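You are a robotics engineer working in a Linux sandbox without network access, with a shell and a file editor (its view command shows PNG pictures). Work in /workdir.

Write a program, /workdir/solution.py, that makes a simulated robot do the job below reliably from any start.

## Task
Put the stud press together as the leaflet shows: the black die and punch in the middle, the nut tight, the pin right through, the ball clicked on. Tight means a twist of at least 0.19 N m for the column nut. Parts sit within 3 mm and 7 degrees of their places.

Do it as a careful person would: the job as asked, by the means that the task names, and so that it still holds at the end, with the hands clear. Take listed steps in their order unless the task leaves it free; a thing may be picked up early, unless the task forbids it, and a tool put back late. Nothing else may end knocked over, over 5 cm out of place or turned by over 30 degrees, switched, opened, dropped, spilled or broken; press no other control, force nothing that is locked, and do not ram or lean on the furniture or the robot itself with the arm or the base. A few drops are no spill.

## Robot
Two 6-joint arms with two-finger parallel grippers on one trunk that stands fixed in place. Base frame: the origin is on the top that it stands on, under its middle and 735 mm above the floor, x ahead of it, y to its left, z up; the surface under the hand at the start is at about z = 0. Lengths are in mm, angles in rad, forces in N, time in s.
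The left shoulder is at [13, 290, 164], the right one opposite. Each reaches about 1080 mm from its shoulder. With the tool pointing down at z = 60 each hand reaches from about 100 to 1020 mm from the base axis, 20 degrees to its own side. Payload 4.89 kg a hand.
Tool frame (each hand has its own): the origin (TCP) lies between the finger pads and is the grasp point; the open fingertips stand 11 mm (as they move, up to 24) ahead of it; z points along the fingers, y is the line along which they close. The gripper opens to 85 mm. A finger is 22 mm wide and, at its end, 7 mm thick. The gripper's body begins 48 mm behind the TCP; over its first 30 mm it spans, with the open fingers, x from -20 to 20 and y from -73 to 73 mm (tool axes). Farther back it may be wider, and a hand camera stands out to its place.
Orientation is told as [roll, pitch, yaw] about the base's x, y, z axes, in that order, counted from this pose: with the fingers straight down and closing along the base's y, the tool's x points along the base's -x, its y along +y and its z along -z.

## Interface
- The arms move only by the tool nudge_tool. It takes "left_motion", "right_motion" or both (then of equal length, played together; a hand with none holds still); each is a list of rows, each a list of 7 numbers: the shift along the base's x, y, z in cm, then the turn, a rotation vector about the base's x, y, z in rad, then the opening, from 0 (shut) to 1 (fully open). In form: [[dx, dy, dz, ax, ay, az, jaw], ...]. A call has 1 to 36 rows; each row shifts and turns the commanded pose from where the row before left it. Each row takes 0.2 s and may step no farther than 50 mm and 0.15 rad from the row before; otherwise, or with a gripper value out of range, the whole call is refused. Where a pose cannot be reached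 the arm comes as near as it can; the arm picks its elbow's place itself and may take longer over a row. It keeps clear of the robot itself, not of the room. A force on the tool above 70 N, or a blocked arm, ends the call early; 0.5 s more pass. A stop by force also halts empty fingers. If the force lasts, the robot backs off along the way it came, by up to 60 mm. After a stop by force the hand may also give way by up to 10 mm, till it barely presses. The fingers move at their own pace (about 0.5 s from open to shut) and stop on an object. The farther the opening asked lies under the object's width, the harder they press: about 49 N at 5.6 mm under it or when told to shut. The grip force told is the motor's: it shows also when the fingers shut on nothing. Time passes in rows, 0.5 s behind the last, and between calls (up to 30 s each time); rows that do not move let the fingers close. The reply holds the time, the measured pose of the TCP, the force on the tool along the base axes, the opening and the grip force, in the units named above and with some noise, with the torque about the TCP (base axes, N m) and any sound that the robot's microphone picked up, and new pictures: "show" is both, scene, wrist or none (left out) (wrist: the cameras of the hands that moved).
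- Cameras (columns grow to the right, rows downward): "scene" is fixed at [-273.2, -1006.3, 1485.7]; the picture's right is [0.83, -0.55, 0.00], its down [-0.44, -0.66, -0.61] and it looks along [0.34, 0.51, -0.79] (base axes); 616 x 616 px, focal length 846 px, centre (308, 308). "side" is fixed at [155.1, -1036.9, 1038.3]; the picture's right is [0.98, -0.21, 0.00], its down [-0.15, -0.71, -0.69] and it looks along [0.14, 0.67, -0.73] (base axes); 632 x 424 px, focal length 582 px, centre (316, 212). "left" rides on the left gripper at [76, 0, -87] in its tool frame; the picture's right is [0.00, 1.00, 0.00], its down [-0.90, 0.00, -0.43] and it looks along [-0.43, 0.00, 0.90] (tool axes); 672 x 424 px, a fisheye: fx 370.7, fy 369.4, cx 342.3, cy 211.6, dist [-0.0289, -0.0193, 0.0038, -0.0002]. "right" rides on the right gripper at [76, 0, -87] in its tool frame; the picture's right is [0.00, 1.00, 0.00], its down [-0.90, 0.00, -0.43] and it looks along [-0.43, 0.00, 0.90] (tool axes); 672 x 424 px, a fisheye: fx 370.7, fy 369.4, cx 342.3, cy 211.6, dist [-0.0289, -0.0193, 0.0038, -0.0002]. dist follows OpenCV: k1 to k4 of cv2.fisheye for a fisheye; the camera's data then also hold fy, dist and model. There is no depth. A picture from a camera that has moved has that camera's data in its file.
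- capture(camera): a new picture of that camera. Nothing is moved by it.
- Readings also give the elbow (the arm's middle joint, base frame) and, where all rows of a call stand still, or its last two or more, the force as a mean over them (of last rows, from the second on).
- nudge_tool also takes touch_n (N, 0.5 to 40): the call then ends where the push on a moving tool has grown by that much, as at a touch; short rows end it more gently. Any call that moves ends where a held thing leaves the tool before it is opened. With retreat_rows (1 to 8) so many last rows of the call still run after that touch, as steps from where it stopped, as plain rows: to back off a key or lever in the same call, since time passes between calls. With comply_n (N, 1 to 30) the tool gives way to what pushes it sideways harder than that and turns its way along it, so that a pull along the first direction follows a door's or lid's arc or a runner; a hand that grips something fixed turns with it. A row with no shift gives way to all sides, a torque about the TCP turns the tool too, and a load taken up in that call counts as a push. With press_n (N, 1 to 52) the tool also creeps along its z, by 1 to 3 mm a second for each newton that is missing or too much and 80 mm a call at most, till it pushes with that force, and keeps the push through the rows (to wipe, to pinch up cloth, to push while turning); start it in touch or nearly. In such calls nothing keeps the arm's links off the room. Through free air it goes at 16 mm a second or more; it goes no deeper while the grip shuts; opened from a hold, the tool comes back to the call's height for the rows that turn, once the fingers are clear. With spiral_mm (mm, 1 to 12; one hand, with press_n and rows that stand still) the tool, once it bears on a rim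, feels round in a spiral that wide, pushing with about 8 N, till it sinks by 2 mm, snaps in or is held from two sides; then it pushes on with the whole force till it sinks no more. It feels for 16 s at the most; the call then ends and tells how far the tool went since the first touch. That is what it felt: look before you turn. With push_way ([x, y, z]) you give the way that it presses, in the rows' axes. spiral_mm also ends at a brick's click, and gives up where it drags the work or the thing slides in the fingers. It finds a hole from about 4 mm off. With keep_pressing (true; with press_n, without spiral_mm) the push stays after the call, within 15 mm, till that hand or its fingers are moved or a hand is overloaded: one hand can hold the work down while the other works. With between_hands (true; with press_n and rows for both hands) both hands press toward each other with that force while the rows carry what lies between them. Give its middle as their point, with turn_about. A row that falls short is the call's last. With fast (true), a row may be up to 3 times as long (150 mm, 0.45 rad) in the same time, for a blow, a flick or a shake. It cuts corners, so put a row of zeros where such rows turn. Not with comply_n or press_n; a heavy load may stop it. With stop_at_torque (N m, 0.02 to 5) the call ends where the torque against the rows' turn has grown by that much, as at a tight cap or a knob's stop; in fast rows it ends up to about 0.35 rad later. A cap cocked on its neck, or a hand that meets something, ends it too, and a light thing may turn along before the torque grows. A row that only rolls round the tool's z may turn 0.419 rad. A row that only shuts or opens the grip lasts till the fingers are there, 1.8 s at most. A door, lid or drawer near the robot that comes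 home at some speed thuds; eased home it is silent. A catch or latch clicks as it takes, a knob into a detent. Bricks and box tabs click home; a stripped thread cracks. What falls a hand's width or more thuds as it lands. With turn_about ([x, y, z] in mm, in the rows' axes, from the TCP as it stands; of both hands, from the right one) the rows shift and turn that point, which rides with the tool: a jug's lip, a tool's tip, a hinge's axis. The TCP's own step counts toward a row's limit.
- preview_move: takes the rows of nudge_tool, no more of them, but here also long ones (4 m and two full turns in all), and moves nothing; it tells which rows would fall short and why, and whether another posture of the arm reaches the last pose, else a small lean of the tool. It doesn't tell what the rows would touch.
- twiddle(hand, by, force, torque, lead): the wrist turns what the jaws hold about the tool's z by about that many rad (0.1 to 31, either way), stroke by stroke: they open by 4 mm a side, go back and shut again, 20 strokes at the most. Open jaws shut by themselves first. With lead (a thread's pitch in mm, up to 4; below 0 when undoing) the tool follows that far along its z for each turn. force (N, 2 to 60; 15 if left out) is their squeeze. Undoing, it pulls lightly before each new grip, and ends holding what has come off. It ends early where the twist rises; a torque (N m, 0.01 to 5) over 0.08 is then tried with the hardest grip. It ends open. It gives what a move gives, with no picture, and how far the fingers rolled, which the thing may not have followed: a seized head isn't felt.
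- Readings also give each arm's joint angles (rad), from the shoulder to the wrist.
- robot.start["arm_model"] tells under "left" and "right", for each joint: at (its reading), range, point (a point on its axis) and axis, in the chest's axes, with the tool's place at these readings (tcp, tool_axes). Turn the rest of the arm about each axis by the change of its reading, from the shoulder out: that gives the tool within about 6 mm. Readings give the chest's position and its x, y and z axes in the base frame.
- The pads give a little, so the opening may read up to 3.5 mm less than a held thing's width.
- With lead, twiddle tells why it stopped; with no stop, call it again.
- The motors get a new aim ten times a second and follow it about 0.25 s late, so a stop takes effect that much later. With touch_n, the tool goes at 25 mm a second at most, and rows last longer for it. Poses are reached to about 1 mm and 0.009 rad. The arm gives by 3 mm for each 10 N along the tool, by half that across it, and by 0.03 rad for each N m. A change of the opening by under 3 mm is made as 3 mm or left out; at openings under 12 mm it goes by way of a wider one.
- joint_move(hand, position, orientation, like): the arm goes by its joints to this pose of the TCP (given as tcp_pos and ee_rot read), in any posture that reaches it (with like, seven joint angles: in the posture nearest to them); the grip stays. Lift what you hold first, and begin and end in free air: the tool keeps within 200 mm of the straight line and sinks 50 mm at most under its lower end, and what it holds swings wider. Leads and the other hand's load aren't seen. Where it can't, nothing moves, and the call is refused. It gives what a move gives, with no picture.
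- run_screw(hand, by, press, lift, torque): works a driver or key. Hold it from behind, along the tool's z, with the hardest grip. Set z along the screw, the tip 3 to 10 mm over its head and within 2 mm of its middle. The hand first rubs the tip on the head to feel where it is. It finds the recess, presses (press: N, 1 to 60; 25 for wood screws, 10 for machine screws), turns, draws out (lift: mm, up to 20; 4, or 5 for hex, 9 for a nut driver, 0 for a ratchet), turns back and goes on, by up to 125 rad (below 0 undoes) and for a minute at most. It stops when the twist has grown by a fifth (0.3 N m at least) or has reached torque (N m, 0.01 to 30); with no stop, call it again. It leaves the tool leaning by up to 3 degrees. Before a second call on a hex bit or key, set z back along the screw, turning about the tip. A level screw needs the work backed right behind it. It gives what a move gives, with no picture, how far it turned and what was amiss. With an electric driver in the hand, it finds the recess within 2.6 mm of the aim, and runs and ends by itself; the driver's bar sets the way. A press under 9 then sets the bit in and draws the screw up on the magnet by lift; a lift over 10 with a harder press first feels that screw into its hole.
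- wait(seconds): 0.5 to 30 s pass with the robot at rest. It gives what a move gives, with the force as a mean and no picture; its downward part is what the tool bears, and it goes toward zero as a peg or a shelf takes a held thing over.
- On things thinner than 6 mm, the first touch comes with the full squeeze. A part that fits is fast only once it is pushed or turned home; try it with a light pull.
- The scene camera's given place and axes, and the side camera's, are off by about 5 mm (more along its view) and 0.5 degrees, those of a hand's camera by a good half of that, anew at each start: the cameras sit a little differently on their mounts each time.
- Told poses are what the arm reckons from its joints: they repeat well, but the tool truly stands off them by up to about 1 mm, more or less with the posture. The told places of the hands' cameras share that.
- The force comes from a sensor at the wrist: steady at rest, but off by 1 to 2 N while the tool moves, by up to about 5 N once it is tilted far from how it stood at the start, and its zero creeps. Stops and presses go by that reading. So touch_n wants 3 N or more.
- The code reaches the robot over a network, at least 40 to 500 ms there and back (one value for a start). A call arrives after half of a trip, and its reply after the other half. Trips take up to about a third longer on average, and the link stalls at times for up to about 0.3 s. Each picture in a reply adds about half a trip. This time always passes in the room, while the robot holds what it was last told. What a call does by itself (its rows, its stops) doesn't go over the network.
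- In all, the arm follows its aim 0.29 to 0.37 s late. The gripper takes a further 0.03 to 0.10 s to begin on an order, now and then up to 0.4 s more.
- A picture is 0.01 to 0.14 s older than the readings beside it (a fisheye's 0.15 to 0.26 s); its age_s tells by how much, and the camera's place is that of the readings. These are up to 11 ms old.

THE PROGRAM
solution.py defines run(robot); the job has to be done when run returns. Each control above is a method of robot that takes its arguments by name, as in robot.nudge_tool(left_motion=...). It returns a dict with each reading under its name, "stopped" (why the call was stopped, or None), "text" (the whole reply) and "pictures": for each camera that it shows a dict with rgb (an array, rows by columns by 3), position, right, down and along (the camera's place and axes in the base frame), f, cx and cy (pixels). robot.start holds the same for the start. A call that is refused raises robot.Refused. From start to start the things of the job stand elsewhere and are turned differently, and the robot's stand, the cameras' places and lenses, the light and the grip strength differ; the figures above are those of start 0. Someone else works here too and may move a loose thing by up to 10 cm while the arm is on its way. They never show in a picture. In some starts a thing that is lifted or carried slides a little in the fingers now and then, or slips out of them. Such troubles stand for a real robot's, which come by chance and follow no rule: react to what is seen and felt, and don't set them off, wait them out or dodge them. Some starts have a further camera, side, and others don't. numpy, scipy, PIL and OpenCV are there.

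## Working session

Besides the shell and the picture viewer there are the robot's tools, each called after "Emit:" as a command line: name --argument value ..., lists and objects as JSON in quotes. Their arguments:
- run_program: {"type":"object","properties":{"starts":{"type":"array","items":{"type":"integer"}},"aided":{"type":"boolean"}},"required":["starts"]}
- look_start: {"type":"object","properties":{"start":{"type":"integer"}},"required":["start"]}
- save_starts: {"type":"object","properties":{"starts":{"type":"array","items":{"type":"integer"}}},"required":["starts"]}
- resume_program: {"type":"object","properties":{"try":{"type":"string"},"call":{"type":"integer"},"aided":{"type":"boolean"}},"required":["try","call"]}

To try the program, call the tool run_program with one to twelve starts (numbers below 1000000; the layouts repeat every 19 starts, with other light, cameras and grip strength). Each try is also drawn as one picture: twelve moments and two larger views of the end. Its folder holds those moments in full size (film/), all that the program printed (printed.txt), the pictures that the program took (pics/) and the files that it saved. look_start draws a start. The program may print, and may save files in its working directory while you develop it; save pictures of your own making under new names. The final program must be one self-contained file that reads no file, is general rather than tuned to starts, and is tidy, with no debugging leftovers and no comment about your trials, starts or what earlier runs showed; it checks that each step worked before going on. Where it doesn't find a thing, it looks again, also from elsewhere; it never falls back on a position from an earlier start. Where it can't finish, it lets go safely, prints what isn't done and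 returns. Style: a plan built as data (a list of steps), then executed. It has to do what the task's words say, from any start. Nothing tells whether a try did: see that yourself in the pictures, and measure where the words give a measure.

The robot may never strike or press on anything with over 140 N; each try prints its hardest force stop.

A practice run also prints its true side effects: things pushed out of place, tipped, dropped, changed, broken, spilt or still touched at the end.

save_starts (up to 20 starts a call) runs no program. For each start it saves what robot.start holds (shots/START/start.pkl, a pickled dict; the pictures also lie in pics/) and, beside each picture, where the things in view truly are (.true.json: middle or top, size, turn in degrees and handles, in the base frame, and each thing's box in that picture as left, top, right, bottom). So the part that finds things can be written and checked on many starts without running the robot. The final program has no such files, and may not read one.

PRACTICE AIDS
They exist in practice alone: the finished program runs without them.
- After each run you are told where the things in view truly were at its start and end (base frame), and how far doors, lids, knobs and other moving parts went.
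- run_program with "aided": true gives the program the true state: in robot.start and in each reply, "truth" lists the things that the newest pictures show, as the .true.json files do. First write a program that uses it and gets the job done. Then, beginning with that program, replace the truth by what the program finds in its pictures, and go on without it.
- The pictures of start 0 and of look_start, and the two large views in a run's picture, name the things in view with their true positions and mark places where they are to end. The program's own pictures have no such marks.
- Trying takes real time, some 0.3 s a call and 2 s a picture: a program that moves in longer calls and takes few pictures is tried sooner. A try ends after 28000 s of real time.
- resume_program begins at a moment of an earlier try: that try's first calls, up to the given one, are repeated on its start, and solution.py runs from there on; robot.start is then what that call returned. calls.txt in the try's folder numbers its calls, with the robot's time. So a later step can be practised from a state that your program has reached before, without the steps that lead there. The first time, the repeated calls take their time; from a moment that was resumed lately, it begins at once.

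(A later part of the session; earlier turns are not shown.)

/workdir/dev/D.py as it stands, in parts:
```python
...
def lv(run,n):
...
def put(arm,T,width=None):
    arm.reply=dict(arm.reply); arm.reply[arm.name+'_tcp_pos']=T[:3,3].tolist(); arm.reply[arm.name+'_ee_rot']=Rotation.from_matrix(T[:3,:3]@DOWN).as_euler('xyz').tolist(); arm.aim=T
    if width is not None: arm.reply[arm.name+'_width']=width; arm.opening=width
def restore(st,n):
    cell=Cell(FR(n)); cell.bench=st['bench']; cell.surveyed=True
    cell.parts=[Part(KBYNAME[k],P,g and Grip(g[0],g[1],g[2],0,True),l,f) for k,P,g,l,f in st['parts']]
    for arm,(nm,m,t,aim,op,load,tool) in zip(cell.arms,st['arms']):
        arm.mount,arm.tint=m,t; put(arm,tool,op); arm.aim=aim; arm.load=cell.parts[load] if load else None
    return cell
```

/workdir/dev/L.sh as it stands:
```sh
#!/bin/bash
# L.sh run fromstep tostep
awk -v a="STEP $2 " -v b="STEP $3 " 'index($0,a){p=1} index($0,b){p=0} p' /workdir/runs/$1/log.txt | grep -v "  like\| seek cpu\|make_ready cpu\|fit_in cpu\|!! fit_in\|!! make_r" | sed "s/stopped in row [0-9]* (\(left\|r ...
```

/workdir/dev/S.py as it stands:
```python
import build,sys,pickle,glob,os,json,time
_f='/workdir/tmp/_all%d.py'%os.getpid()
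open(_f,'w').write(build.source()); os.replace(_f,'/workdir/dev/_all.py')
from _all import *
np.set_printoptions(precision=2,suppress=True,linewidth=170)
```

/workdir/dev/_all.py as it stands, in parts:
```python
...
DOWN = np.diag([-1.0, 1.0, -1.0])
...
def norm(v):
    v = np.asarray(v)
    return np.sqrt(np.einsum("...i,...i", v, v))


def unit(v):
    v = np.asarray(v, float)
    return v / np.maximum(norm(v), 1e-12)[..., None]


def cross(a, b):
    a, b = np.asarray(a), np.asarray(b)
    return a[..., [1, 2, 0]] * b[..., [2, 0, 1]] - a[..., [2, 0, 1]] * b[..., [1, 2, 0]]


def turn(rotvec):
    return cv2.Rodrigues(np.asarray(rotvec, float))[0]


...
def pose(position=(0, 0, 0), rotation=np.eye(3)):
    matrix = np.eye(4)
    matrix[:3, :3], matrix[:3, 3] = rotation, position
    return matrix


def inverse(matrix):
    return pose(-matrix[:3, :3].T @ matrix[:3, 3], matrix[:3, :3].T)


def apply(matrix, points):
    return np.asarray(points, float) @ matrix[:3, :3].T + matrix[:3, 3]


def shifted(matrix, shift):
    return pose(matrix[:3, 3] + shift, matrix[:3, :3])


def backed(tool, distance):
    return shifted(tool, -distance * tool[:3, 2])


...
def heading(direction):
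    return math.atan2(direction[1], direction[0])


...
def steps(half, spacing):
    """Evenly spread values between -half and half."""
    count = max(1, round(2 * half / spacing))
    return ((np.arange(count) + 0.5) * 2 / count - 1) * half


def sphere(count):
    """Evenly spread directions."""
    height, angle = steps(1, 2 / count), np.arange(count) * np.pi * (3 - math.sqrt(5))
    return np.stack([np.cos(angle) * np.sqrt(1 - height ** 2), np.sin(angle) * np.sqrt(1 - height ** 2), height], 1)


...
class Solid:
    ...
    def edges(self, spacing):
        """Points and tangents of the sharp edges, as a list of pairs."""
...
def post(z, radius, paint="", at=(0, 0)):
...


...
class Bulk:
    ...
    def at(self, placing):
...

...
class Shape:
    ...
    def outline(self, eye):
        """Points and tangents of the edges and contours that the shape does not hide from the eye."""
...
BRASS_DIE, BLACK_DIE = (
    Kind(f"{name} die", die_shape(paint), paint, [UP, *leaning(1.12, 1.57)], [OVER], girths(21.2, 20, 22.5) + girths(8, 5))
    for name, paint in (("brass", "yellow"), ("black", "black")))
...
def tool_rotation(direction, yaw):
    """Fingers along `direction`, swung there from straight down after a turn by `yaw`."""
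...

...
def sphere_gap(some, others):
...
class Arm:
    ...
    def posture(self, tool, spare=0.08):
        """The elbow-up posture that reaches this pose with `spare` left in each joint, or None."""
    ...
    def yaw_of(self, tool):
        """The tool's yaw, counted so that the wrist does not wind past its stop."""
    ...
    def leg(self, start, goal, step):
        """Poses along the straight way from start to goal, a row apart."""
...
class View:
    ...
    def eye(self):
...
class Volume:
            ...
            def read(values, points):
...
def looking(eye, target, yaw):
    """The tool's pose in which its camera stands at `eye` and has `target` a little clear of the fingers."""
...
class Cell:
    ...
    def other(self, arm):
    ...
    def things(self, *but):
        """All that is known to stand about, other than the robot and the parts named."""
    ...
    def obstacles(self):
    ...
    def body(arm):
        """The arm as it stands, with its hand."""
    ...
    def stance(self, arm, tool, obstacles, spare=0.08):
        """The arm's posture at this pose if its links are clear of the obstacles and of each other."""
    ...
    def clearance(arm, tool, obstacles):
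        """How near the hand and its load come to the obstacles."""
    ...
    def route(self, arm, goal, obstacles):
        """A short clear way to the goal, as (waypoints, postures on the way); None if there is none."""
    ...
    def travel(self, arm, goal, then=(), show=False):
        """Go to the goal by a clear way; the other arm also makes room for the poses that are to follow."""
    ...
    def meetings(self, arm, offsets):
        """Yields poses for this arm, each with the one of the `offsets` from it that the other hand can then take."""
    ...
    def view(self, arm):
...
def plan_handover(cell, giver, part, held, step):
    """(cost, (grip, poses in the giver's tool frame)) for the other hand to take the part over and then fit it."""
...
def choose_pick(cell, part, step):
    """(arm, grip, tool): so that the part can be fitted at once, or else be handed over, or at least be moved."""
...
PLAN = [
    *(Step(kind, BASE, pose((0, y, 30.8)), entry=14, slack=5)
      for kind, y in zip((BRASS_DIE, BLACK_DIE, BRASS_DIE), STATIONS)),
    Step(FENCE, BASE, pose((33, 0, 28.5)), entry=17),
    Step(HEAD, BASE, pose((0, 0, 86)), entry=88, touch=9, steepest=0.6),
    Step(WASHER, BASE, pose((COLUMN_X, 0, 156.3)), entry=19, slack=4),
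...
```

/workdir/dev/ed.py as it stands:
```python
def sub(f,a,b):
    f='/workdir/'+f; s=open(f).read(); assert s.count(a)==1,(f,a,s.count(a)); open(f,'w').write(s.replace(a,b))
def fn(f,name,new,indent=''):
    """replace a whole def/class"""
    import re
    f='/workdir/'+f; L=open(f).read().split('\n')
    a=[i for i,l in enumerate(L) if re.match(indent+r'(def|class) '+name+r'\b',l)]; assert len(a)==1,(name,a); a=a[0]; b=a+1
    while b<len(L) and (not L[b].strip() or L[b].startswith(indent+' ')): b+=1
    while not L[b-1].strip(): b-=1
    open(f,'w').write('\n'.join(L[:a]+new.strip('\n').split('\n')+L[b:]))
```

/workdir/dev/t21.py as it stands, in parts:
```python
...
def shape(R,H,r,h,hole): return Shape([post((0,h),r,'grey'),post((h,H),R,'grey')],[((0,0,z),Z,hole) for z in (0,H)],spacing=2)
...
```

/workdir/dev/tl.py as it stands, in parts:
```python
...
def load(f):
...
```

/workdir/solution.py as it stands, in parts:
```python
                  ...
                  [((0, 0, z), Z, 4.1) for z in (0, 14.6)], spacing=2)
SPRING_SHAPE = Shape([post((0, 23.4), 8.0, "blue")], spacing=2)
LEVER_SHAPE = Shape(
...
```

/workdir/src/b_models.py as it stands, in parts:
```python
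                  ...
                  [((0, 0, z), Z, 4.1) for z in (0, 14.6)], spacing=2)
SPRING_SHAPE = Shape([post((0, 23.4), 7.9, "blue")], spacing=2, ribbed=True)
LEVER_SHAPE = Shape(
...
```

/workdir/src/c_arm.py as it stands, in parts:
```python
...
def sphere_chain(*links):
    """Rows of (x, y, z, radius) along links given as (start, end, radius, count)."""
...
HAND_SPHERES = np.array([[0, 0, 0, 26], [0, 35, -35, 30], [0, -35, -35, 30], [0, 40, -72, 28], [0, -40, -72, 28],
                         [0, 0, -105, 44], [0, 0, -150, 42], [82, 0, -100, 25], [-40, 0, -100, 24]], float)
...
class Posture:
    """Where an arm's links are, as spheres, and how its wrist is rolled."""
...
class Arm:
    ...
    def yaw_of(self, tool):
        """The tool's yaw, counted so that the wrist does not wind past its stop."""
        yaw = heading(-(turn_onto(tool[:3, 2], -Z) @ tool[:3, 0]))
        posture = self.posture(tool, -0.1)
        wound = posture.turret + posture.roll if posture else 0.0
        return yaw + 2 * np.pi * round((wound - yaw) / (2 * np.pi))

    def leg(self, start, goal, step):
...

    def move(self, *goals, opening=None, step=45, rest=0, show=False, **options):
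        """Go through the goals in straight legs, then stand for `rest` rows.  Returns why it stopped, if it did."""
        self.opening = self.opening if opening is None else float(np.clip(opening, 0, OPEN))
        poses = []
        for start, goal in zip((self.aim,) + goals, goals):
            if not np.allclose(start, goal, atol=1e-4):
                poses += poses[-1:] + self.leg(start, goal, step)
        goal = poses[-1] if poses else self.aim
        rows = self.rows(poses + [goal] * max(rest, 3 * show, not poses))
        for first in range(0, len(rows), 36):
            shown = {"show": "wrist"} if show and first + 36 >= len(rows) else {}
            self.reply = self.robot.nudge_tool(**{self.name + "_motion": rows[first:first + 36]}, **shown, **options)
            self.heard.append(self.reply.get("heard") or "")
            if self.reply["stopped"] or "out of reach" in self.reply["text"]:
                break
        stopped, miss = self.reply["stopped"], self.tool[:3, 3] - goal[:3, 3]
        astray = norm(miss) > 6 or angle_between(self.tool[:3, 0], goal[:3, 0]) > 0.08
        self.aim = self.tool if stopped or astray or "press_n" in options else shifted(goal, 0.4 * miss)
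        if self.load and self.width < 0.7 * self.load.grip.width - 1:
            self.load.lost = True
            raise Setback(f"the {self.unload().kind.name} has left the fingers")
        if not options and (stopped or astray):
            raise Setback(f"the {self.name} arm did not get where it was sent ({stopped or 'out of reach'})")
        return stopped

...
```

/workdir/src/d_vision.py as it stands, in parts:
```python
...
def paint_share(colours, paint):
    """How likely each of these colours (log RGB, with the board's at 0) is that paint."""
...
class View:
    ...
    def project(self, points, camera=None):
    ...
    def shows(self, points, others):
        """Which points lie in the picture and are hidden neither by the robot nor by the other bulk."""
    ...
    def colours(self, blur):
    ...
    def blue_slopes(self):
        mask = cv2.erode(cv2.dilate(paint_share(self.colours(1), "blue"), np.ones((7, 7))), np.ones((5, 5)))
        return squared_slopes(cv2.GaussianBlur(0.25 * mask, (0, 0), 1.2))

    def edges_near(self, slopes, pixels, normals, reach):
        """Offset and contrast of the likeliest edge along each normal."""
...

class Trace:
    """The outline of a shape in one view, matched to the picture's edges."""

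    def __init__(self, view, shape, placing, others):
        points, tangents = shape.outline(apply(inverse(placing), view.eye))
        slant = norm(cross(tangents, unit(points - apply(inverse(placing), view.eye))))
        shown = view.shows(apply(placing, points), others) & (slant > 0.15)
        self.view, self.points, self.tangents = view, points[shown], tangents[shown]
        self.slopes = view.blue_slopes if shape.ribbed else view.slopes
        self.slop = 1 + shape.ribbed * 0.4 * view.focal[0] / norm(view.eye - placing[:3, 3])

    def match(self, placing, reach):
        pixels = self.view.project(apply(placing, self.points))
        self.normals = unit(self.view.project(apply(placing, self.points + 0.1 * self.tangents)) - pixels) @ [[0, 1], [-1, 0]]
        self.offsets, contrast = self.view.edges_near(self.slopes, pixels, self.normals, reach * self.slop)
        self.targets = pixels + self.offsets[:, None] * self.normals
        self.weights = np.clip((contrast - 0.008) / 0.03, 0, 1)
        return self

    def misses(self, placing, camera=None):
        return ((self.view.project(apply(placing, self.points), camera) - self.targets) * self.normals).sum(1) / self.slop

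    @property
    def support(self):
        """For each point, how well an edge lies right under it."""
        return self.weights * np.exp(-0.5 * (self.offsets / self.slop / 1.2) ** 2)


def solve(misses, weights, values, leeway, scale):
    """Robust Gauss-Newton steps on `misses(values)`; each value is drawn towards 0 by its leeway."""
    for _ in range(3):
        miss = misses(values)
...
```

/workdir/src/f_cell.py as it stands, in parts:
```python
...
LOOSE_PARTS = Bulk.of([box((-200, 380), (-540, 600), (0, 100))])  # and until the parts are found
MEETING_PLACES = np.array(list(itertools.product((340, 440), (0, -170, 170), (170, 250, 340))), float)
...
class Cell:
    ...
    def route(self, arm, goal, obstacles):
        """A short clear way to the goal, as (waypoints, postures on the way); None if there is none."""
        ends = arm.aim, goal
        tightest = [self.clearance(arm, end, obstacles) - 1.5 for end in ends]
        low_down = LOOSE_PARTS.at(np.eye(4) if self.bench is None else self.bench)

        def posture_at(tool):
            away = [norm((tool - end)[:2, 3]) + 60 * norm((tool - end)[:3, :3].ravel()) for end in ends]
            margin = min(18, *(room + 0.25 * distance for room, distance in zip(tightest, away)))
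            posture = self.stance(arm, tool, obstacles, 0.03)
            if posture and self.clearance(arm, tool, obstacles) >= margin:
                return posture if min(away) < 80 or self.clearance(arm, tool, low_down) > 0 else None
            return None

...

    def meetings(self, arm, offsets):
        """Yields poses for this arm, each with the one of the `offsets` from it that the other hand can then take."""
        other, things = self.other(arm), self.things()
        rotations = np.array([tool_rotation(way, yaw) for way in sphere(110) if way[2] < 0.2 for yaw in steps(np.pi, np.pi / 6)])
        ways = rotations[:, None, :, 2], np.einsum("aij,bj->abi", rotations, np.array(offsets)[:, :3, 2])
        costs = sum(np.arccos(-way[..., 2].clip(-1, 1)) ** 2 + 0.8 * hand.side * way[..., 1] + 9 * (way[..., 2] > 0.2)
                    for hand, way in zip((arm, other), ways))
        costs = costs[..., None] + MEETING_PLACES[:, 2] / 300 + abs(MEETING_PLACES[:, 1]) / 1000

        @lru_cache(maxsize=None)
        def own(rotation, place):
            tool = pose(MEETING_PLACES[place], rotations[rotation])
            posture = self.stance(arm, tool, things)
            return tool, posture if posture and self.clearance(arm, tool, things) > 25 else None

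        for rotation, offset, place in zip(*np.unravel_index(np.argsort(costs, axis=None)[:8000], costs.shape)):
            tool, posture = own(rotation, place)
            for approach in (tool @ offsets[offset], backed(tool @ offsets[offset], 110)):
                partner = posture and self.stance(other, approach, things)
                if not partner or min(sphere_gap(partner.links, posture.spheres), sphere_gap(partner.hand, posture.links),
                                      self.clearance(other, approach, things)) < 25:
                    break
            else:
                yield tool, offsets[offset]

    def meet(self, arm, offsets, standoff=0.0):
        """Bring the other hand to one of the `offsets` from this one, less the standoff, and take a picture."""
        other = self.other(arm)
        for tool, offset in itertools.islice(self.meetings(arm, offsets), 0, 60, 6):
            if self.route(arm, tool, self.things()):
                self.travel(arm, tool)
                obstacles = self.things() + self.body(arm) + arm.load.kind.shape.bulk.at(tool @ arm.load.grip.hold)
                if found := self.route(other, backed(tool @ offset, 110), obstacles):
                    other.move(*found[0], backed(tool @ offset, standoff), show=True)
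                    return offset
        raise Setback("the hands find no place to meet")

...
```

View /workdir/tmp/o.png

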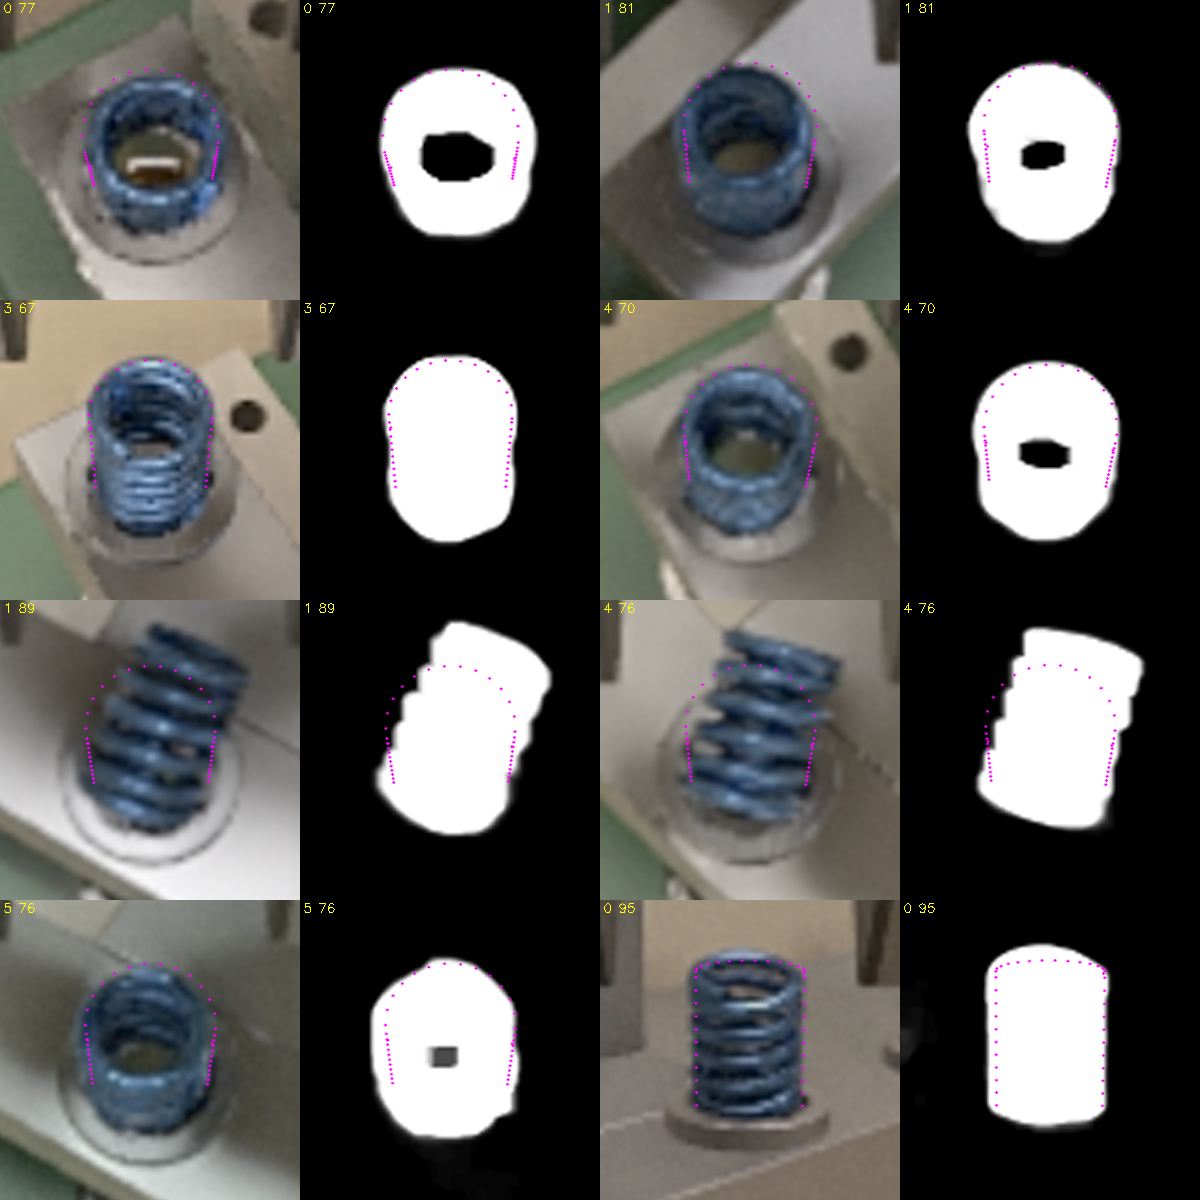

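```bash
cd /workdir/dev; python3 - <<'E'
from ed import *
sub('src/d_vision.py','''        mask = cv2.erode(cv2.dilate(paint_share(self.colours(1), "blue"), np.ones((7, 7))), np.ones((5, 5)))
''','''        mask = cv2.morphologyEx(paint_share(self.colours(1), "blue"), cv2.MORPH_CLOSE, np.ones((5, 5)))
''')
sub('src/b_models.py','post((0, 23.4), 7.9, "blue")','post((0, 23.4), 8.0, "blue")')
fn('src/d_vision.py','Trace','''
class Trace:
    """The outline of a shape in one view, matched to the picture's edges."""

    def __init__(self, view, shape, placing, others):
        points, tangents = shape.outline(apply(inverse(placing), view.eye))
        slant = norm(cross(tangents, unit(points - apply(inverse(placing), view.eye))))
        shown = view.shows(apply(placing, points), others) & (slant > 0.15)
        self.view, self.shape, self.points, self.tangents = view, shape, points[shown], tangents[shown]
        self.slopes = view.blue_slopes if shape.ribbed else view.slopes
        self.slop = 1 + shape.ribbed * 0.3 * view.focal[0] / norm(view.eye - placing[:3, 3])

    def match(self, placing, reach):
        pixels = self.view.project(apply(placing, self.points))
        self.normals = unit(self.view.project(apply(placing, self.points + 0.1 * self.tangents)) - pixels) @ [[0, 1], [-1, 0]]
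        self.offsets, contrast = self.view.edges_near(self.slopes, pixels, self.normals, reach * self.slop)
        if self.shape.ribbed:  # a patch of paint looks swollen or shrunk, depending on what lies behind it
            outward = np.sign(((pixels - self.view.project(apply(placing, self.shape.centre))) * self.normals).sum(1))
            self.offsets -= outward * np.clip(np.median(outward * self.offsets), -self.slop, self.slop)
        self.targets = pixels + self.offsets[:, None] * self.normals
        self.weights = np.clip((contrast - 0.008) / 0.03, 0, 1)
        return self

    def misses(self, placing, camera=None):
        return ((self.view.project(apply(placing, self.points), camera) - self.targets) * self.normals).sum(1) / self.slop

    @property
    def support(self):
        """For each point, how well an edge lies right under it."""
        return self.weights * np.exp(-0.5 * (self.offsets / self.slop / 1.2) ** 2)
''')
E
python3 t30.py | sed 's/np.float64//' | cut -c1-100
```

```text
0 75       exam 0.83 [ 0.43 -0.28  0.14] old [ 1.01 -0.9   0.38] 2 0 picklike 0.78
0 76 hold d [ 0.35 -0.74  0.2 ] rot 0.1 sup 0.88 err [ 0.26 -1.66 -0.13]
0 77    seat True [(0.9)] truth tilt 0 0
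0 80       exam 0.92 [ 0.67 -0.73 -0.06] old [ 0.9  -0.68  0.24] 1 0 picklike 0.92
0 81 hold d [ 0.86 -0.64  0.23] rot 0.2 sup 0.91 err [ 0.39 -1.06 -0.49]
0 83    seat False [(0.0)] truth tilt 0 52
0 92       exam 0.60 [-0.63  1.26 -0.22] old [-0.38  2.06 -0.38] 86 90 picklike 0.59
0 93 hold d [-0.78  0.05 -0.27] rot 0.1 sup 0.63 err [-1.08  1.54 -1.14]
0 95    seat True [(0.71)] truth tilt 15 3
0 98       exam 0.89 [ 0.86 -0.49 -1.12] old [ 0.75 -0.36  0.21] 3 0 picklike 0.87
0 99 hold d [ 0.74 -0.79  0.32] rot 0.1 sup 0.93 err [ 0.33 -0.75 -0.41]
0 100    seat True [(0.83)] truth tilt 0 1
1 78       exam 0.83 [-0.72 -0.02 -1.01] old [-0.53  0.03  0.36] 2 0 picklike 0.87
1 79 hold d [-0.23 -0.38 -0.03] rot 0.2 sup 0.70 err [-0.48  0.35  0.37]
1 81    seat True [(0.92)] truth tilt 0 1
1 86       exam 0.86 [ 0.86  1.16 -1.12] old [0.83 1.09 0.41] 0 0 picklike 0.92
1 87 hold d [ 0.11  0.56 -0.16] rot 0.0 sup 0.81 err [-0.32  0.13  1.39]
1 89    seat True [(0.44)] truth tilt 60 5
1 92       exam 0.90 [ 0.36  1.39 -1.53] old [ 0.45  1.52 -2.8 ] 2 0 picklike 0.93
1 93 hold d [-0.53  0.46 -0.06] rot 0.1 sup 0.97 err [ 0.79  1.92 -1.31]
1 94    seat False [(0.27)] truth tilt 110 13
3 65       exam 0.91 [ 0.22  0.36 -0.33] old [0.25 0.21 0.26] 0 0 picklike 0.95
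3 66 hold d [-1.36  0.01 -0.32] rot 0.1 sup 0.87 err [0.14 0.15 0.25]
3 67    seat True [(0.98)] truth tilt 0 1
3 70       exam 0.86 [ 0.52  0.62 -0.23] old [0.76 0.81 0.27] 0 0 picklike 0.91
3 71 hold d [0.65 0.24 0.21] rot 0.0 sup 0.94 err [0.12 0.45 0.22]
3 73    seat False [] truth tilt 52 5
3 76       exam 0.94 [-0.17  0.21 -0.89] old [-0.32  0.17  0.16] 1 0 picklike 0.98
3 79       exam 0.88 [-0.03  0.37 -0.34] old [-0.15  0.17  0.35] 1 0 picklike 0.90
3 82       exam 0.93 [ 0.28  0.21 -1.81] old [0.21 0.26 0.37] 1 0 picklike 0.98
3 85       exam 0.89 [ 0.22  0.02 -1.67] old [0.18 0.   0.22] 1 0 picklike 0.99
3 88       exam 0.89 [-0.05  0.19 -0.32] old [-0.19  0.27  0.23] 0 0 picklike 0.93
3 89 hold d [-0.99  0.31 -0.2 ] rot 0.1 sup 0.95 err [-0.69 -0.48  0.12]
3 90    seat True [(0.95)] truth tilt 0 1
4 67       exam 0.83 [ 1.36  0.04 -0.01] old [1.22 0.3  0.36] 1 0 picklike 0.92
4 68 hold d [-0.36 -0.31  0.22] rot 0.2 sup 0.95 err [ 0.89 -0.15 -0.48]
4 70    seat True [(0.97)] truth tilt 0 1
4 73       exam 0.92 [ 1.34  0.03 -0.8 ] old [1.03 1.22 0.26] 0 0 picklike 0.91
4 74 hold d [ 0.04 -0.16 -0.15] rot 0.1 sup 0.74 err [-0.15 -0.2   1.19]
4 76    seat True [(0.4)] truth tilt 69 4
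4 79       exam 0.82 [ 0.98  0.54 -0.47] old [1.04 0.49 0.35] 1 0 picklike 0.90
4 80 hold d [-0.3  -0.39 -0.21] rot 0.2 sup 0.81 err [ 0.07 -0.12  1.34]
4 82    seat True [(0.94)] truth tilt 0 2
5 68       exam 0.83 [-0.43 -1.16 -0.19] old [-0.45 -1.09  0.43] 1 0 picklike 0.90
5 69 hold d [ 0.94 -0.03  0.12] rot 0.2 sup 0.81 err [-0.62 -1.55  0.21]
5 70    seat False [] truth tilt 63 6
5 73       exam 0.85 [-0.55 -0.92 -0.97] old [-0.7  -0.88  0.55] 0 0 picklike 0.87
5 74 hold d [ 0.1  -0.25  0.17] rot 0.2 sup 0.82 err [-0.65 -1.39  0.26]
5 76    seat True [(0.88)] truth tilt 0 2
5 79       exam 0.93 [-0.63 -1.04 -1.1 ] old [-0.37 -0.94  0.54] 0 0 picklike 0.98
5 82       exam 0.92 [-0.63 -0.98 -1.21] old [-0.7  -1.17 -2.23] 0 0 picklike 0.96
5 83 hold d [-0.33 -0.3  -0.02] rot 0.1 sup 0.97 err [ 0.26 -0.45 -1.35]
5 84    seat True [(0.97)] truth tilt 0 3
```

```bash
cd /workdir/dev; cat ../runs/016_start2/log.txt | cut -c1-200; cat ../runs/016_start2/calls.txt | cut -c1-150 | tail -12; ls ../runs/016_start2 | tr '\n' ' '; cat t17.py
```

```text
   18 #6 !! get_bearings the right camera cannot get a view of the press
   18 #6 END
1 2.5 s nudge_tool
2 4.6 s nudge_tool
3 7.1 s nudge_tool
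4 10.9 s nudge_tool
5 14.7 s nudge_tool
6 18.4 s nudge_tool
calls.txt film film.png log.txt pics printed.txt solution.py v001_find_base_.pkl v002_find_base_.pkl v003_get_bearings_.pkl v004_get_bearings_.pkl v005_get_bearings_.pkl v006_get_bearings_.pkl from D import *
class FR:
    def __init__(s,n): s.start=pickle.load(open(f'../shots/{n}/start.pkl','rb'))
def fake(r):
    vs,b,F=prep(r); cell=Cell(FR(r)); cell.bench=b; cell.parts=[Part(BASE,b,fitted=True)]; cell.surveyed=True
    f=f'../tmp/finds{r}.pkl'
    if not os.path.exists(f):
        sv=[v for v in vs if 'survey' in v.name]; t=time.time()
        for least,effort in ((0.52,1),(0.15,4)):
            missing=list((Counter(KIT)-Counter(p.kind for p in cell.parts)).elements())
            if missing: cell.parts+=[Part(k,P) for s,k,P in identify(missing,sv,*apply(b,SURVEY_BOX),cell.things(),2.5,effort=effort) if s>least]
        print('survey',r,round(time.time()-t),[(j[0],j[1] and round(j[1])) for j in judge([(1,p.kind,p.pose) for p in cell.parts],truth(r)) if j[1] is None or j[1]>5])
        cv=[v for v in vs if 'survey' not in v.name and 'base' not in v.name]
        for p in cell.parts[1:]:
            m=sorted(cv,key=lambda v:norm(v.project(p.middle)-[342,167]))[:2]; w=np.array([1,1,0])*(p.kind.shape.radius+35); c=p.middle*[1,1,0]
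            fs=identify([p.kind],m,c-w,c+w+Z*max(80,p.middle[2]+p.kind.shape.radius+30),cell.things(p),1.5 if w[0]<85 else 2)
            if fs and fs[0][0]>SURE: p.pose=fs[0][2]
            else: print('   close fail',p.kind.name,fs and fs[0][0])
        pickle.dump([(p.kind.name,p.pose) for p in cell.parts[1:]],open(f,'wb')); cell.parts=cell.parts[:1]
    K={k.name:k for k in KIT}
    cell.parts+=[Part(K[n],P) for n,P in pickle.load(open(f,'rb'))]
    for p in cell.parts[1:]: p.pose=settled(p.kind,p.pose,cell.things(p))
    return cell
if __name__=='__main__':
  for r in map(int,sys.argv[1:]) if sys.argv[1:] else RUNS:
    cell=fake(r); line=''
    for step in PLAN:
        ps=[p for p in cell.parts if p.kind is step.kind and not p.fitted]
        if not ps: line+=f' {step.kind.name}:MISSING'; cell.parts.append(Part(step.kind,step.home(cell),fitted=True)); continue
        p=ps[0]; t=time.time()
        try:
            arm,grip,tool=choose_pick(cell,p,step); c,(ft,short)=(lambda x:(x[0],x[1] or (None,None)))(plan_fit(cell,arm,p,grip,step))
            L=lambda T:round(math.degrees(angle_between(T[:3,2],-Z)))
            line+=f' {p.kind.name.split()[-1]}:{arm.name[0]}{L(tool)}/'+(f'{L(ft)}' if ft is not None else 'HAND' if plan_handover(cell,arm,p,grip,step)[1] else 'MOVE')+f' g{grip.cost:.1f}'+(f' s{short}' if short else '')+(f' {time.time()-t:.0f}s' if time.time()-t>1.5 else '')+','
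        except TypeError as e: line+=f' {p.kind.name}:FAIL {time.time()-t:.0f}s,'
        p.pose,p.fitted=step.home(cell),True
    print(r,line,flush=True)
```

```bash
cd /workdir/dev; cat > t32.py <<'E'
from D import *
v=lv('016_start2',6); cell=restore(v.state,2); cell.surveyed=False
print(cell.bench[:3,3]); arm=cell.arms[1]; other=cell.arms[0]
print(arm.aim[:3,3],other.aim[:3,3])
ob=cell.obstacles(); target=apply(cell.bench,(45,0,40))
for distance, pitch, swing in ((380, 0.15, 0), (250, 0.55, -1.3), (240, 0.7, 0), (250, 0.55, 1.3)):
    sight = turn(Z * swing * arm.side) @ [math.sin(pitch), 0, -math.cos(pitch)]
    tool=looking(target-distance*sight,target,swing*arm.side)
    r=cell.route(arm,tool,ob); print(tool[:3,3],bool(cell.stance(arm,tool,ob)),cell.clearance(arm,tool,ob),bool(r))
    if r:
        sp=np.concatenate([p.spheres for p in r[1]]); o2=ob+cell.body(arm)
        for swing, reach in ((0.3, 400), (0.15, 400), (0, 380), (0.6, 380), (1.0, 380), (1.6, 380), (2.2, 380)):
            rotation = turn(Z * swing * other.side)
            place = pose(other.root + rotation @ [reach, other.offset, 190], rotation @ DOWN); po=cell.stance(other,place,o2)
            print('   ',swing,bool(po),po and sphere_gap(po.spheres,sp),bool(cell.route(other,place,o2)))
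print([bool(cell.stance(other,other.aim,ob,s)) for s in(0.08,.03,0,-.1)],other.yaw_of(other.aim),cell.clearance(other,other.aim,ob))
E
python3 t32.py
```

```text
[293.97  -8.71   0.  ]
[ 581.5 -467.9  330.8] [329.27 -44.   185.65]
[342.37  -8.71 317.13] True 30.0 False
[329.12 -44.21 185.75] True 30.0 False
[287.21  -8.71 170.96] True 30.0 False
[329.12  26.79 185.75] True 30.0 False
[True, True, True, True] 1.3 30.0
```

```bash
cd /workdir/dev; cat >> t32.py <<'E'
print([bool(cell.stance(arm,arm.aim,ob,s)) for s in(0.08,.03,0,-.1)],arm.yaw_of(arm.aim),cell.clearance(arm,arm.aim,ob),arm.aim)
print(arm.posture(arm.aim), cell.robot.start['right_joint angles'],cell.robot.start['right_tcp_pos'],arm.upper,arm.fore)
E
python3 t32.py | tail -7
```

```text
       [ 581.43, -502.9 ,  365.8 ,   30.  ],
       [ 581.58, -427.9 ,  402.8 ,   28.  ],
       [ 581.42, -507.9 ,  402.8 ,   28.  ],
       [ 581.5 , -467.9 ,  435.8 ,   44.  ],
       [ 581.5 , -467.9 ,  480.8 ,   42.  ],
       [ 499.5 , -467.74,  430.8 ,   25.  ],
       [ 621.5 , -467.98,  430.8 ,   24.  ]])) [-0.351, 0.035, 0.0, 1.576, 1.611, 1.571, -0.349] [581.5, -467.9, 330.8] 425.0580883527074 392.03750373525287
```

```bash
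cd /workdir/dev; cat > t32.py <<'E'
from D import *
v=lv('016_start2',6); cell=restore(v.state,2); cell.surveyed=False
arm=cell.arms[1]; other=cell.arms[0]
ob=cell.obstacles(); target=apply(cell.bench,(45,0,40))
print([bool(cell.stance(arm,arm.aim,ob,s)) for s in(0.08,.03,0,-.1)],arm.yaw_of(arm.aim),cell.clearance(arm,arm.aim,ob))
tool=looking(target+Z*380,target,0)
for t in arm.leg(arm.aim,tool,40): print(t[:3,3],bool(cell.stance(arm,t,ob,.03)),cell.clearance(arm,t,ob))
E
python3 t32.py
```

```text
[False, False, False, True] -0.0019999999999999996 30.0
[ 566.29 -432.58  329.47] False 30.0
[ 551.08 -397.26  328.14] False 30.0
[ 535.86 -361.93  326.81] False 30.0
[ 520.65 -326.61  325.48] False 30.0
[ 505.44 -291.29  324.15] True 30.0
[ 490.23 -255.97  322.82] True 30.0
[ 475.02 -220.64  321.49] True 30.0
[ 459.81 -185.32  320.16] True 30.0
[ 444.59 -150.    318.83] True 30.0
[ 429.38 -114.68  317.5 ] True 30.0
[414.17 -79.36 316.17] True 30.0
[398.96 -44.03 314.84] True 30.0
[383.75  -8.71 313.51] True 30.0
```

```bash
cd /workdir/dev; python3 - <<'E'
from ed import *
fn('src/c_arm.py','posture','''
    def posture(self, tool, spare=-np.inf):
        """The elbow-up posture for this pose; None if it comes within `spare` of a joint's stop or of a dead point."""
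        along = tool[:3, 2]
        wrist = tool[:3, 3] - self.reach * along
        radius = max(norm((wrist - self.root)[:2]), abs(self.offset))
        turret = heading(wrist - self.root) - math.asin(self.offset / radius)
        ahead = np.array([math.cos(turret), math.sin(turret), 0])
        across = cross(Z, ahead)
        crank = unit(cross(along, across))
        knee = wrist - self.crank * crank - self.root
        out, up = knee @ ahead, knee[2]
        cosine = np.clip((out ** 2 + up ** 2 - self.upper ** 2 - self.fore ** 2) / (2 * self.upper * self.fore), -1, 1)
        bend = math.acos(cosine)
        lift = math.atan2(out, up) - math.atan2(self.fore * math.sin(bend), self.upper + self.fore * cosine)
        roll = math.atan2(-tool[:3, 1] @ crank, -tool[:3, 0] @ crank)
        joints = np.array([turret, lift, bend, lift + bend + math.atan2(crank[2], crank @ ahead), np.pi / 2, roll])
        dead = (radius - abs(self.offset) - 20) / 100, bend - 0.27, 3.0 - bend, norm(cross(along, across)) - 0.34
        if min(*(joints - self.ranges[:, 0]), *(self.ranges[:, 1] - joints), *dead) < spare:
            return None
        aside = across * np.sign(self.offset)
        elbow = self.root + self.upper * (ahead * math.sin(lift) + Z * math.cos(lift))
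        knee = self.root + ahead * out + Z * up
        return Posture(
            turret, roll,
            sphere_chain((self.root - Z * 140, self.root, 68, 4), (self.root, self.root + aside * 145, 62, 4),
                         (self.root + aside * 138, elbow + aside * 138, 56, 9)),
            sphere_chain((elbow + aside * 140, elbow, 60, 3), (elbow, knee + aside * 7, 44, 9)),
            sphere_chain((knee, knee + aside * 134, 44, 4), (wrist - crank * 110, wrist, 44, 3),
                         (wrist - along * 15, wrist + along * 50, 44, 3)),
            np.column_stack([apply(tool, HAND_SPHERES[:, :3]), HAND_SPHERES[:, 3]]))
''','    ')
sub('src/c_arm.py','''        posture = self.posture(tool, -0.1)
        wound = posture.turret + posture.roll if posture else 0.0
        return yaw + 2 * np.pi * round((wound - yaw) / (2 * np.pi))
''','''        posture = self.posture(tool)
        return yaw + 2 * np.pi * round((posture.turret + posture.roll - yaw) / (2 * np.pi))
''')
import re
f='/workdir/src/f_cell.py'; s=open(f).read(); s=re.sub(r'posture\((\w+\.\w+|tool), -1\)',r'posture(\1)',s); open(f,'w').write(s)
sub('src/f_cell.py','''        low_down = LOOSE_PARTS.at(np.eye(4) if self.bench is None else self.bench)
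''','''        first_spare = next((spare for spare in (0.03, -0.02, -0.1, -0.2, -0.4) if self.stance(arm, arm.aim, obstacles, spare + 0.02)), -0.8)
        low_down = LOOSE_PARTS.at(np.eye(4) if self.bench is None else self.bench)
''')
sub('src/f_cell.py','''            posture = self.stance(arm, tool, obstacles, 0.03)
''','''            posture = self.stance(arm, tool, obstacles, min(0.03, first_spare + 0.0005 * away[0]))
''')
E
grep -n "posture(" ../src/*.py | grep -v "def \|Posture(" | cut -c1-170; grep -n "can_follow" ../src/*.py; python3 t32.py | head -3
```

```text
../src/c_arm.py:119:        posture = self.posture(tool)
../src/f_cell.py:86:        return ball_bulk(arm.posture(arm.tool).links) + hand_bulk(arm.width).at(arm.tool)
../src/f_cell.py:90:        posture = arm.posture(tool, spare)
../src/f_cell.py:165:        spheres = np.concatenate([posture.spheres for posture in found[1] + [arm.posture(tool) for tool in then]])
../src/f_cell.py:166:        if sphere_gap(other.posture(other.aim).spheres, spheres) < 45:
../src/f_cell.py:208:        screen = self.body(self.other(arm)) + ball_bulk(arm.posture(arm.tool).trunk) + hand_bulk(arm.width).at(arm.tool)
../src/c_arm.py:140:    def can_follow(self, goals):
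[False, False, False, True] -0.0019999999999999996 30.0
[ 566.29 -432.58  329.47] False 30.0
[ 551.08 -397.26  328.14] False 30.0
```

```bash
cd /workdir/runs; grep -h -B3 -A4 "STOP" 016_start*/log.txt | cut -c1-230 | head -70; python3 -c "
import pickle; s=pickle.load(open('../shots/0/start.pkl','rb')); print(s['arm_model']['right']['range'])"
```

```text
  266 #89     like 0.62
  269 #91 reach_in corr [-0.1 -0.2 -0.4] miss [0.9 0.5 0.5]  cpu0.0
  274 #93 pick_up width 36.80 F [-0.1 0.2 -5.0] cpu0.1
  274 #94     STOP stopped in row 4 (left hand): the held thing left the tool; the commanded pose is now the measured one  _m
  275 #94 !! line_up the head has left the fingers
  275 #94 !! fit_in the head has left the fingers
  319 #98 examine head ['v048', 'v049'] [457.5 145.6 48.0] moved 0.16 tilt 0 [0.69] cpu36.0
  319 #98 examine head ['v048', 'v049'] [457.5 145.6 48.0] moved 124.86 tilt 0 [0.69] cpu94.0
--
  921 #260 line_up drift [0.6 0.3 -0.3 -1.8] short 0.00 lean 45 yaw 0.79 cpu0.3
  927 #264     touch off [-0.2 0.1 47.4] F [0.5 0.4 0.5] w 19.70 stopped in row 7 (right hand): the force on the tool changed 
  933 #265     spiral off [-1.8 -2.1 31.6] F [0.2 0.0 1.1] w 19.70 stopped in row 3 (right hand): it sank and bears again, or i 
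  933 #266     STOP stopped in row 3 (right hand): it sank and bears again, or is held from two sides; the commanded pose is now the measured one [[-0.15, -0.218, 0.0, 1.744, 1.524, 1.573, -0.003], [0.412, 0.005, 0.0, 2.782, 3.562
  947 #266     spiral off [-13.7 -7.6 -15.0] F [0.8 1.3 2.5] w 19.70 stopped in row 3 (right hand): it sank and bears again, or i 
  948 #268     STOP None [[-0.15, -0.218, 0.0, 1.744, 1.524, 1.573, -0.003], [0.412, 0.005, 0.0, 2.782, 3.562, 1.267, -0.243]] _m
  955 #270 is_seated False ['v110', 'v111'] like 0.03 off [0.8 -0.4 -1.2] drift [-0.5 0.8 -0.0 -3.7] cpu0.1
  978 #274 examine black punch [] [345.6 -59.4 105.7] moved 0.00 tilt 0 [0.17] cpu7.5
 1014 #287 survey ball[519 349 24]/5 lever[468 -270 57]/0 pin[450 -394 28]/92 punch[356 -294 43]/1 bpunch[113 -161 8]/86 cpu4.4
 1027 #289 examine black punch ['v128', 'v129'] [113.6 -159.8 8.0] moved 1.27 tilt 84 [0.8] cpu0.8
--
 1175 #308     like 0.89
 1178 #310 reach_in corr [-0.5 0.1 -0.3] miss [-0.3 -0.6 -0.2]  cpu0.0
 1183 #312 pick_up width 9.60 F [0.1 2.0 -3.2] cpu0.1
 1184 #314     STOP stopped in row 3 (right hand): the held thing left the tool; the commanded pose is now the measured one  _m
 1185 #314 !! hand_over the black punch has left the fingers
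 1185 #314 !! make_ready the black punch has left the fingers
 1207 #319 examine black punch ['v142', 'v143'] [288.3 -117.2 19.6] moved 3.01 tilt 83 [0.79] cpu1.2
 1207 #319 examine black punch ['v142', 'v143'] [288.3 -117.2 19.6] moved 207.70 tilt 83 [0.79] cpu4.4
--
  112 #30 reach_in corr [0.2 0.1 0.4] miss [0.5 -0.3 -0.0]  cpu0.0
  117 #32 pick_up width 22.10 F [-0.6 0.4 -0.6] cpu0.1
  117 #33     heard thud
  117 #33     STOP stopped in row 5 (right hand): the held thing left the tool; the commanded pose is now the measured one  _m
  118 #33 !! line_up the brass die has left the fingers
  118 #33 !! fit_in the brass die has left the fingers
  129 #35 examine brass die ['v026', 'v027'] [234.2 -295.8 25.6] moved 0.29 tilt 0 [0.83] cpu1.0
  129 #35 choose_pick right lean 15 w 21.20 cost 0.90 mid [-6.5 -0.0 29.9] rel 15 cpu0.7
[[-2.96706, 2.96706], [-1.65806, 1.95477], [0.0, 0.0], [0.03491, 2.86234], [-1.15192, 4.76475], [-2.96706, 2.96706], [-3.05433, 3.05433]]
```

```bash
cd /workdir/dev; python3 - <<'E'
from ed import *
import re
f='/workdir/src/c_arm.py'; s=open(f).read(); a=s.index('    def can_follow'); b=s.index('    def move('); open(f,'w').write(s[:a]+s[b:])
E
bash L.sh 016_start6 0 3 170 | tail -22; ls ../runs/016_start6 | tail -12 | tr '\n' ' '
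```

```text
  141 #41 line_up drift [-0.7 -0.2 0.1 -1.8] short 0.00 lean 0 yaw 1.04
  148 #45     touch off [0.3 0.2 0.0] F [-0.3 0.1 0.1] w 21.90 chg
  151 #47 is_seated True [v030] like 0.70 off [0.1 -0.2 -0.0] drift [-0.4 -0.0 0.0 -1.8]
  151 #47 == STEP 1 black die rss 293
  162 #49 examine black die [v031, v032] [263.5 -382.8 24.7] moved 1.16 tilt 0 [0.84]
  162 #49 pick right lean 15 w 21.20 cost 0.70 mid [-2.5 -0.0 29.9] rel 15
  172 #53 reach_in corr [-0.9 0.2 0.3] miss [0.1 0.2 0.2] 
  176 #56 !! pick_up the fingers did not close on the black die as they should
  206 #62 examine black die [v037, v038] [332.3 -420.0 24.7] moved 0.32 tilt 180 [0.86]
  206 #62 examine black die [v037, v038] [332.3 -420.0 24.7] moved 78.22 tilt 180 [0.86]
  206 #62 pick right lean 0 w 8 cost 0.87 mid [0.0 -0.0 26.6] rel 180
  217 #66 reach_in corr [-0.8 0.1 -0.2] miss [0.3 -0.1 -0.3] 
  221 #68 pick_up width 9.70 F [-0.1 -0.1 -1.0]
  223 #69 !! hand_over the hands find no place to meet
  224 #70 !! hand_over the hands find no place to meet
  225 #71 !! hand_over the hands find no place to meet
  227 #72 !! hand_over the hands find no place to meet
  228 #73 !! hand_over the hands find no place to meet
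  229 #74 !! hand_over the hands find no place to meet
  231 #75 !! hand_over the hands find no place to meet
  240 #80 put_down [375.2 -429.6 96.0]
  242 #81 END
v028_pick_up_brass_die.pkl v029_line_up_brass_die.pkl v030_carry_out_brass_die.pkl v031_examine_black_die.pkl v032_examine_black_die.pkl v033_pick_up_black_die.pkl v034_examine_black_die.pkl v035_examine_black_die.pkl v036_examine_black_die.pkl v037_examine_black_die.pkl v038_examine_black_die.pkl v039_pick_up_black_die.pkl 
```

```bash
cd /workdir/dev; cat > t33.py <<'E'
from D import *
v=lv('016_start6',39); cell=restore(v.state,6); step=PLAN[1]
part=[p for p in cell.parts if p.kind is BLACK_DIE][0]
arm,grip,tool=choose_pick(cell,part,step); arm.load=part; part.grip=grip; put(arm,shifted(tool,Z*55),grip.width)
for ang in (180,165,150,135,120,105,90,75):
  for yaws in ((0,),(np.pi/2,),steps(np.pi,np.pi/6)):
    offs=[pose((0,0,30),turn(Z*y)@turn(X*np.radians(ang))@turn(Z*y2))@pose((0,0,-25)) for y in yaws for y2 in (np.pi/2,)]
    t=time.time(); m=list(itertools.islice(cell.meetings(arm,offs),60)); print(ang,len(offs),len(m),'%.1fs'%(time.time()-t),end=' | ')
  print()
E
python3 t33.py
```

```text
180 1 60 0.6s | 180 1 60 0.5s | 180 12 60 0.5s | 
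165 1 60 0.5s | 165 1 60 0.6s | 165 12 60 0.7s | 
150 1 60 0.5s | 150 1 60 0.6s | 150 12 60 0.5s | 
135 1 60 0.4s | 135 1 60 0.4s | 135 12 60 0.4s | 
120 1 60 0.3s | 120 1 60 0.3s | 120 12 60 0.3s | 
105 1 60 0.3s | 105 1 60 0.3s | 105 12 60 0.3s | 
90 1 60 0.2s | 90 1 60 0.2s | 90 12 60 0.2s | 
75 1 60 0.2s | 75 1 60 0.2s | 75 12 60 0.2s | 
```

```bash
cd /workdir/dev; cat >> D.py <<'E'
class Mock:
    """kinematic stand-in for the robot"""
    class Refused(Exception): pass
    def __init__(s,cell): s.cell=cell; s.start=cell.robot.start; s.rows=0; s.T={a.name:a.aim for a in cell.arms}; s.w={a.name:a.opening for a in cell.arms}
    def nudge_tool(s,**k):
        for a in s.cell.arms:
            for r in k.get(a.name+'_motion',[]):
                T=s.T[a.name]; s.T[a.name]=pose(T[:3,3]+np.array(r[:3])*10,turn(r[3:6])@T[:3,:3]); s.w[a.name]=max(r[6]*85,getattr(s,'grasp',0)); s.rows+=1
            if a.load: s.w[a.name]=a.load.grip.width
        rep=dict(stopped=None,text='',pictures={},clock=s.rows*.2)
        for h,T in s.T.items():
            rep.update({h+'_tcp_pos':T[:3,3].tolist(),h+'_ee_rot':Rotation.from_matrix(T[:3,:3]@DOWN).as_euler('xyz').tolist(),h+'_width':s.w[h],h+'_wrist_force':[0,0,0]})
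        return rep
def mock(cell):
    m=Mock(cell); cell.robot=m
    for a in cell.arms: a.robot=m
    return m
E
cat > t33.py <<'E'
from D import *
v=lv('016_start6',39); cell=restore(v.state,6); step=PLAN[1]
part=[p for p in cell.parts if p.kind is BLACK_DIE][0]
arm,grip,tool=choose_pick(cell,part,step); arm.load=part; part.grip=grip; put(arm,shifted(tool,Z*55),grip.width); mock(cell)
g,offs=plan_handover(cell,arm,part,grip,step)[1]; print([round(np.degrees(np.arccos(o[2,2]))) for o in offs]); other=cell.other(arm); print(other.aim[:3,3],arm.aim[:3,3])
for tool,off in itertools.islice(cell.meetings(arm,offs),0,60,6):
    t=time.time(); r=cell.route(arm,tool,cell.things()); print(tool[:3,3],tool[:3,2],arm.yaw_of(tool),bool(r),time.time()-t)
    if r:
        cell.travel(arm,tool); ob=cell.things()+cell.body(arm)+part.bulk; g=backed(tool@off,110); print('   ',bool(cell.route(other,g,ob)),g[:3,3],g[:3,2],other.yaw_of(g))
E
python3 t33.py
```

```text
[180, 180, 180, 180, 180, 180, 180, 180, 180, 180, 180, 180, 180, 180, 180, 180, 180, 180, 180, 180, 180, 180, 180, 180]
[309.2  315.26 279.68] [ 332.28 -419.98  106.31]
```

```bash
cd /workdir/dev; python3 - <<'E'
from ed import *
fn('src/f_cell.py','meetings','''
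    def meetings(self, arm, offsets):
        """Yields poses for this arm, each with the one of the `offsets` from it that the other hand can then take."""
        other, things, offsets = self.other(arm), self.things(), np.array(offsets[::1 + len(offsets) // 60])
        rotations = np.array([tool_rotation(way, yaw) for way in sphere(110) if way[2] < 0.2 for yaw in steps(np.pi, np.pi / 6)])
        ways = rotations[:, None, :, 2], np.einsum("aij,bj->abi", rotations, offsets[:, :3, 2])
        costs = sum(np.arccos(-way[..., 2].clip(-1, 1)) ** 2 + 0.8 * hand.side * way[..., 1] + 9 * (way[..., 2] > 0.2)
                    for hand, way in zip((arm, other), ways))
        totals = costs.min(1)[:, None] + MEETING_PLACES[:, 2] / 300 + abs(MEETING_PLACES[:, 1]) / 1000

        def leaves_room(posture, approach):
            partner = self.stance(other, approach, things)
            return partner and min(sphere_gap(partner.links, posture.spheres), sphere_gap(partner.hand, posture.links),
                                   self.clearance(other, approach, things)) > 25

        for rotation, place in zip(*np.unravel_index(np.argsort(totals, axis=None)[:5000], totals.shape)):
            tool = pose(MEETING_PLACES[place], rotations[rotation])
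            if (posture := self.stance(arm, tool, things)) and self.clearance(arm, tool, things) > 25:
                for offset in offsets[np.argsort(costs[rotation] + 1e-3 * (np.arange(len(offsets)) % 3))[:8]]:
                    if leaves_room(posture, tool @ offset) and leaves_room(posture, backed(tool @ offset, 110)):
                        yield tool, offset
                        break
''','    ')
sub('src/f_cell.py','itertools.islice(self.meetings(arm, offsets), 0, 60, 6)','itertools.islice(self.meetings(arm, offsets), 0, 50, 4)')
E
python3 t33.py
```

```text
[180, 180, 180, 180, 180, 180, 180, 180, 180, 180, 180, 180, 180, 180, 180, 180, 180, 180, 180, 180, 180, 180, 180, 180]
[309.2  315.26 279.68] [ 332.28 -419.98  106.31]
[ 440. -170.  250.] [-0.31  0.94  0.12] -0.26179938779914963 True 0.030797243118286133
    True [389.62 -14.71 269.43] [ 0.31 -0.94 -0.12] -2.252396022745755
[ 440. -170.  250.] [-0.31  0.94  0.12] -1.308996938995747 True 0.02482318878173828
    True [389.62 -14.71 269.43] [ 0.31 -0.94 -0.12] -1.205198471549158
[ 340. -170.  250.] [-0.31  0.94  0.12] 0.2617993877991493 True 0.02241659164428711
    True [289.62 -14.71 269.43] [ 0.31 -0.94 -0.12] -2.775994798344054
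[ 340. -170.  250.] [-0.31  0.94  0.12] 1.3089969389957474 True 0.017121553421020508
    True [289.62 -14.71 269.43] [ 0.31 -0.94 -0.12] -3.823192349540652
[ 340. -170.  340.] [-0.31  0.94  0.12] -0.7853981633974484 True 0.02574300765991211
    True [289.62 -14.71 359.43] [ 0.31 -0.94 -0.12] -1.7287972471474564
[ 340. -170.  340.] [-0.31  0.94  0.12] -1.308996938995747 True 0.012324094772338867
    True [289.62 -14.71 359.43] [ 0.31 -0.94 -0.12] -1.205198471549158
[ 340. -170.  340.] [-0.31  0.94  0.12] -3.4033920413889427 True 0.02237701416015625
    True [289.62 -14.71 359.43] [ 0.31 -0.94 -0.12] 0.8891966308440375
[ 340. -170.  340.] [-0.31  0.94  0.12] -2.8797932657906435 True 0.013154983520507812
    True [289.62 -14.71 359.43] [ 0.31 -0.94 -0.12] 0.3655978552457386
[440.   0. 340.] [0.57 0.82 0.06] 3.9269908169872414 False 0.5823245048522949
[440.   0. 340.] [0.57 0.82 0.06] 1.8325957145940457 False 0.4508817195892334
```

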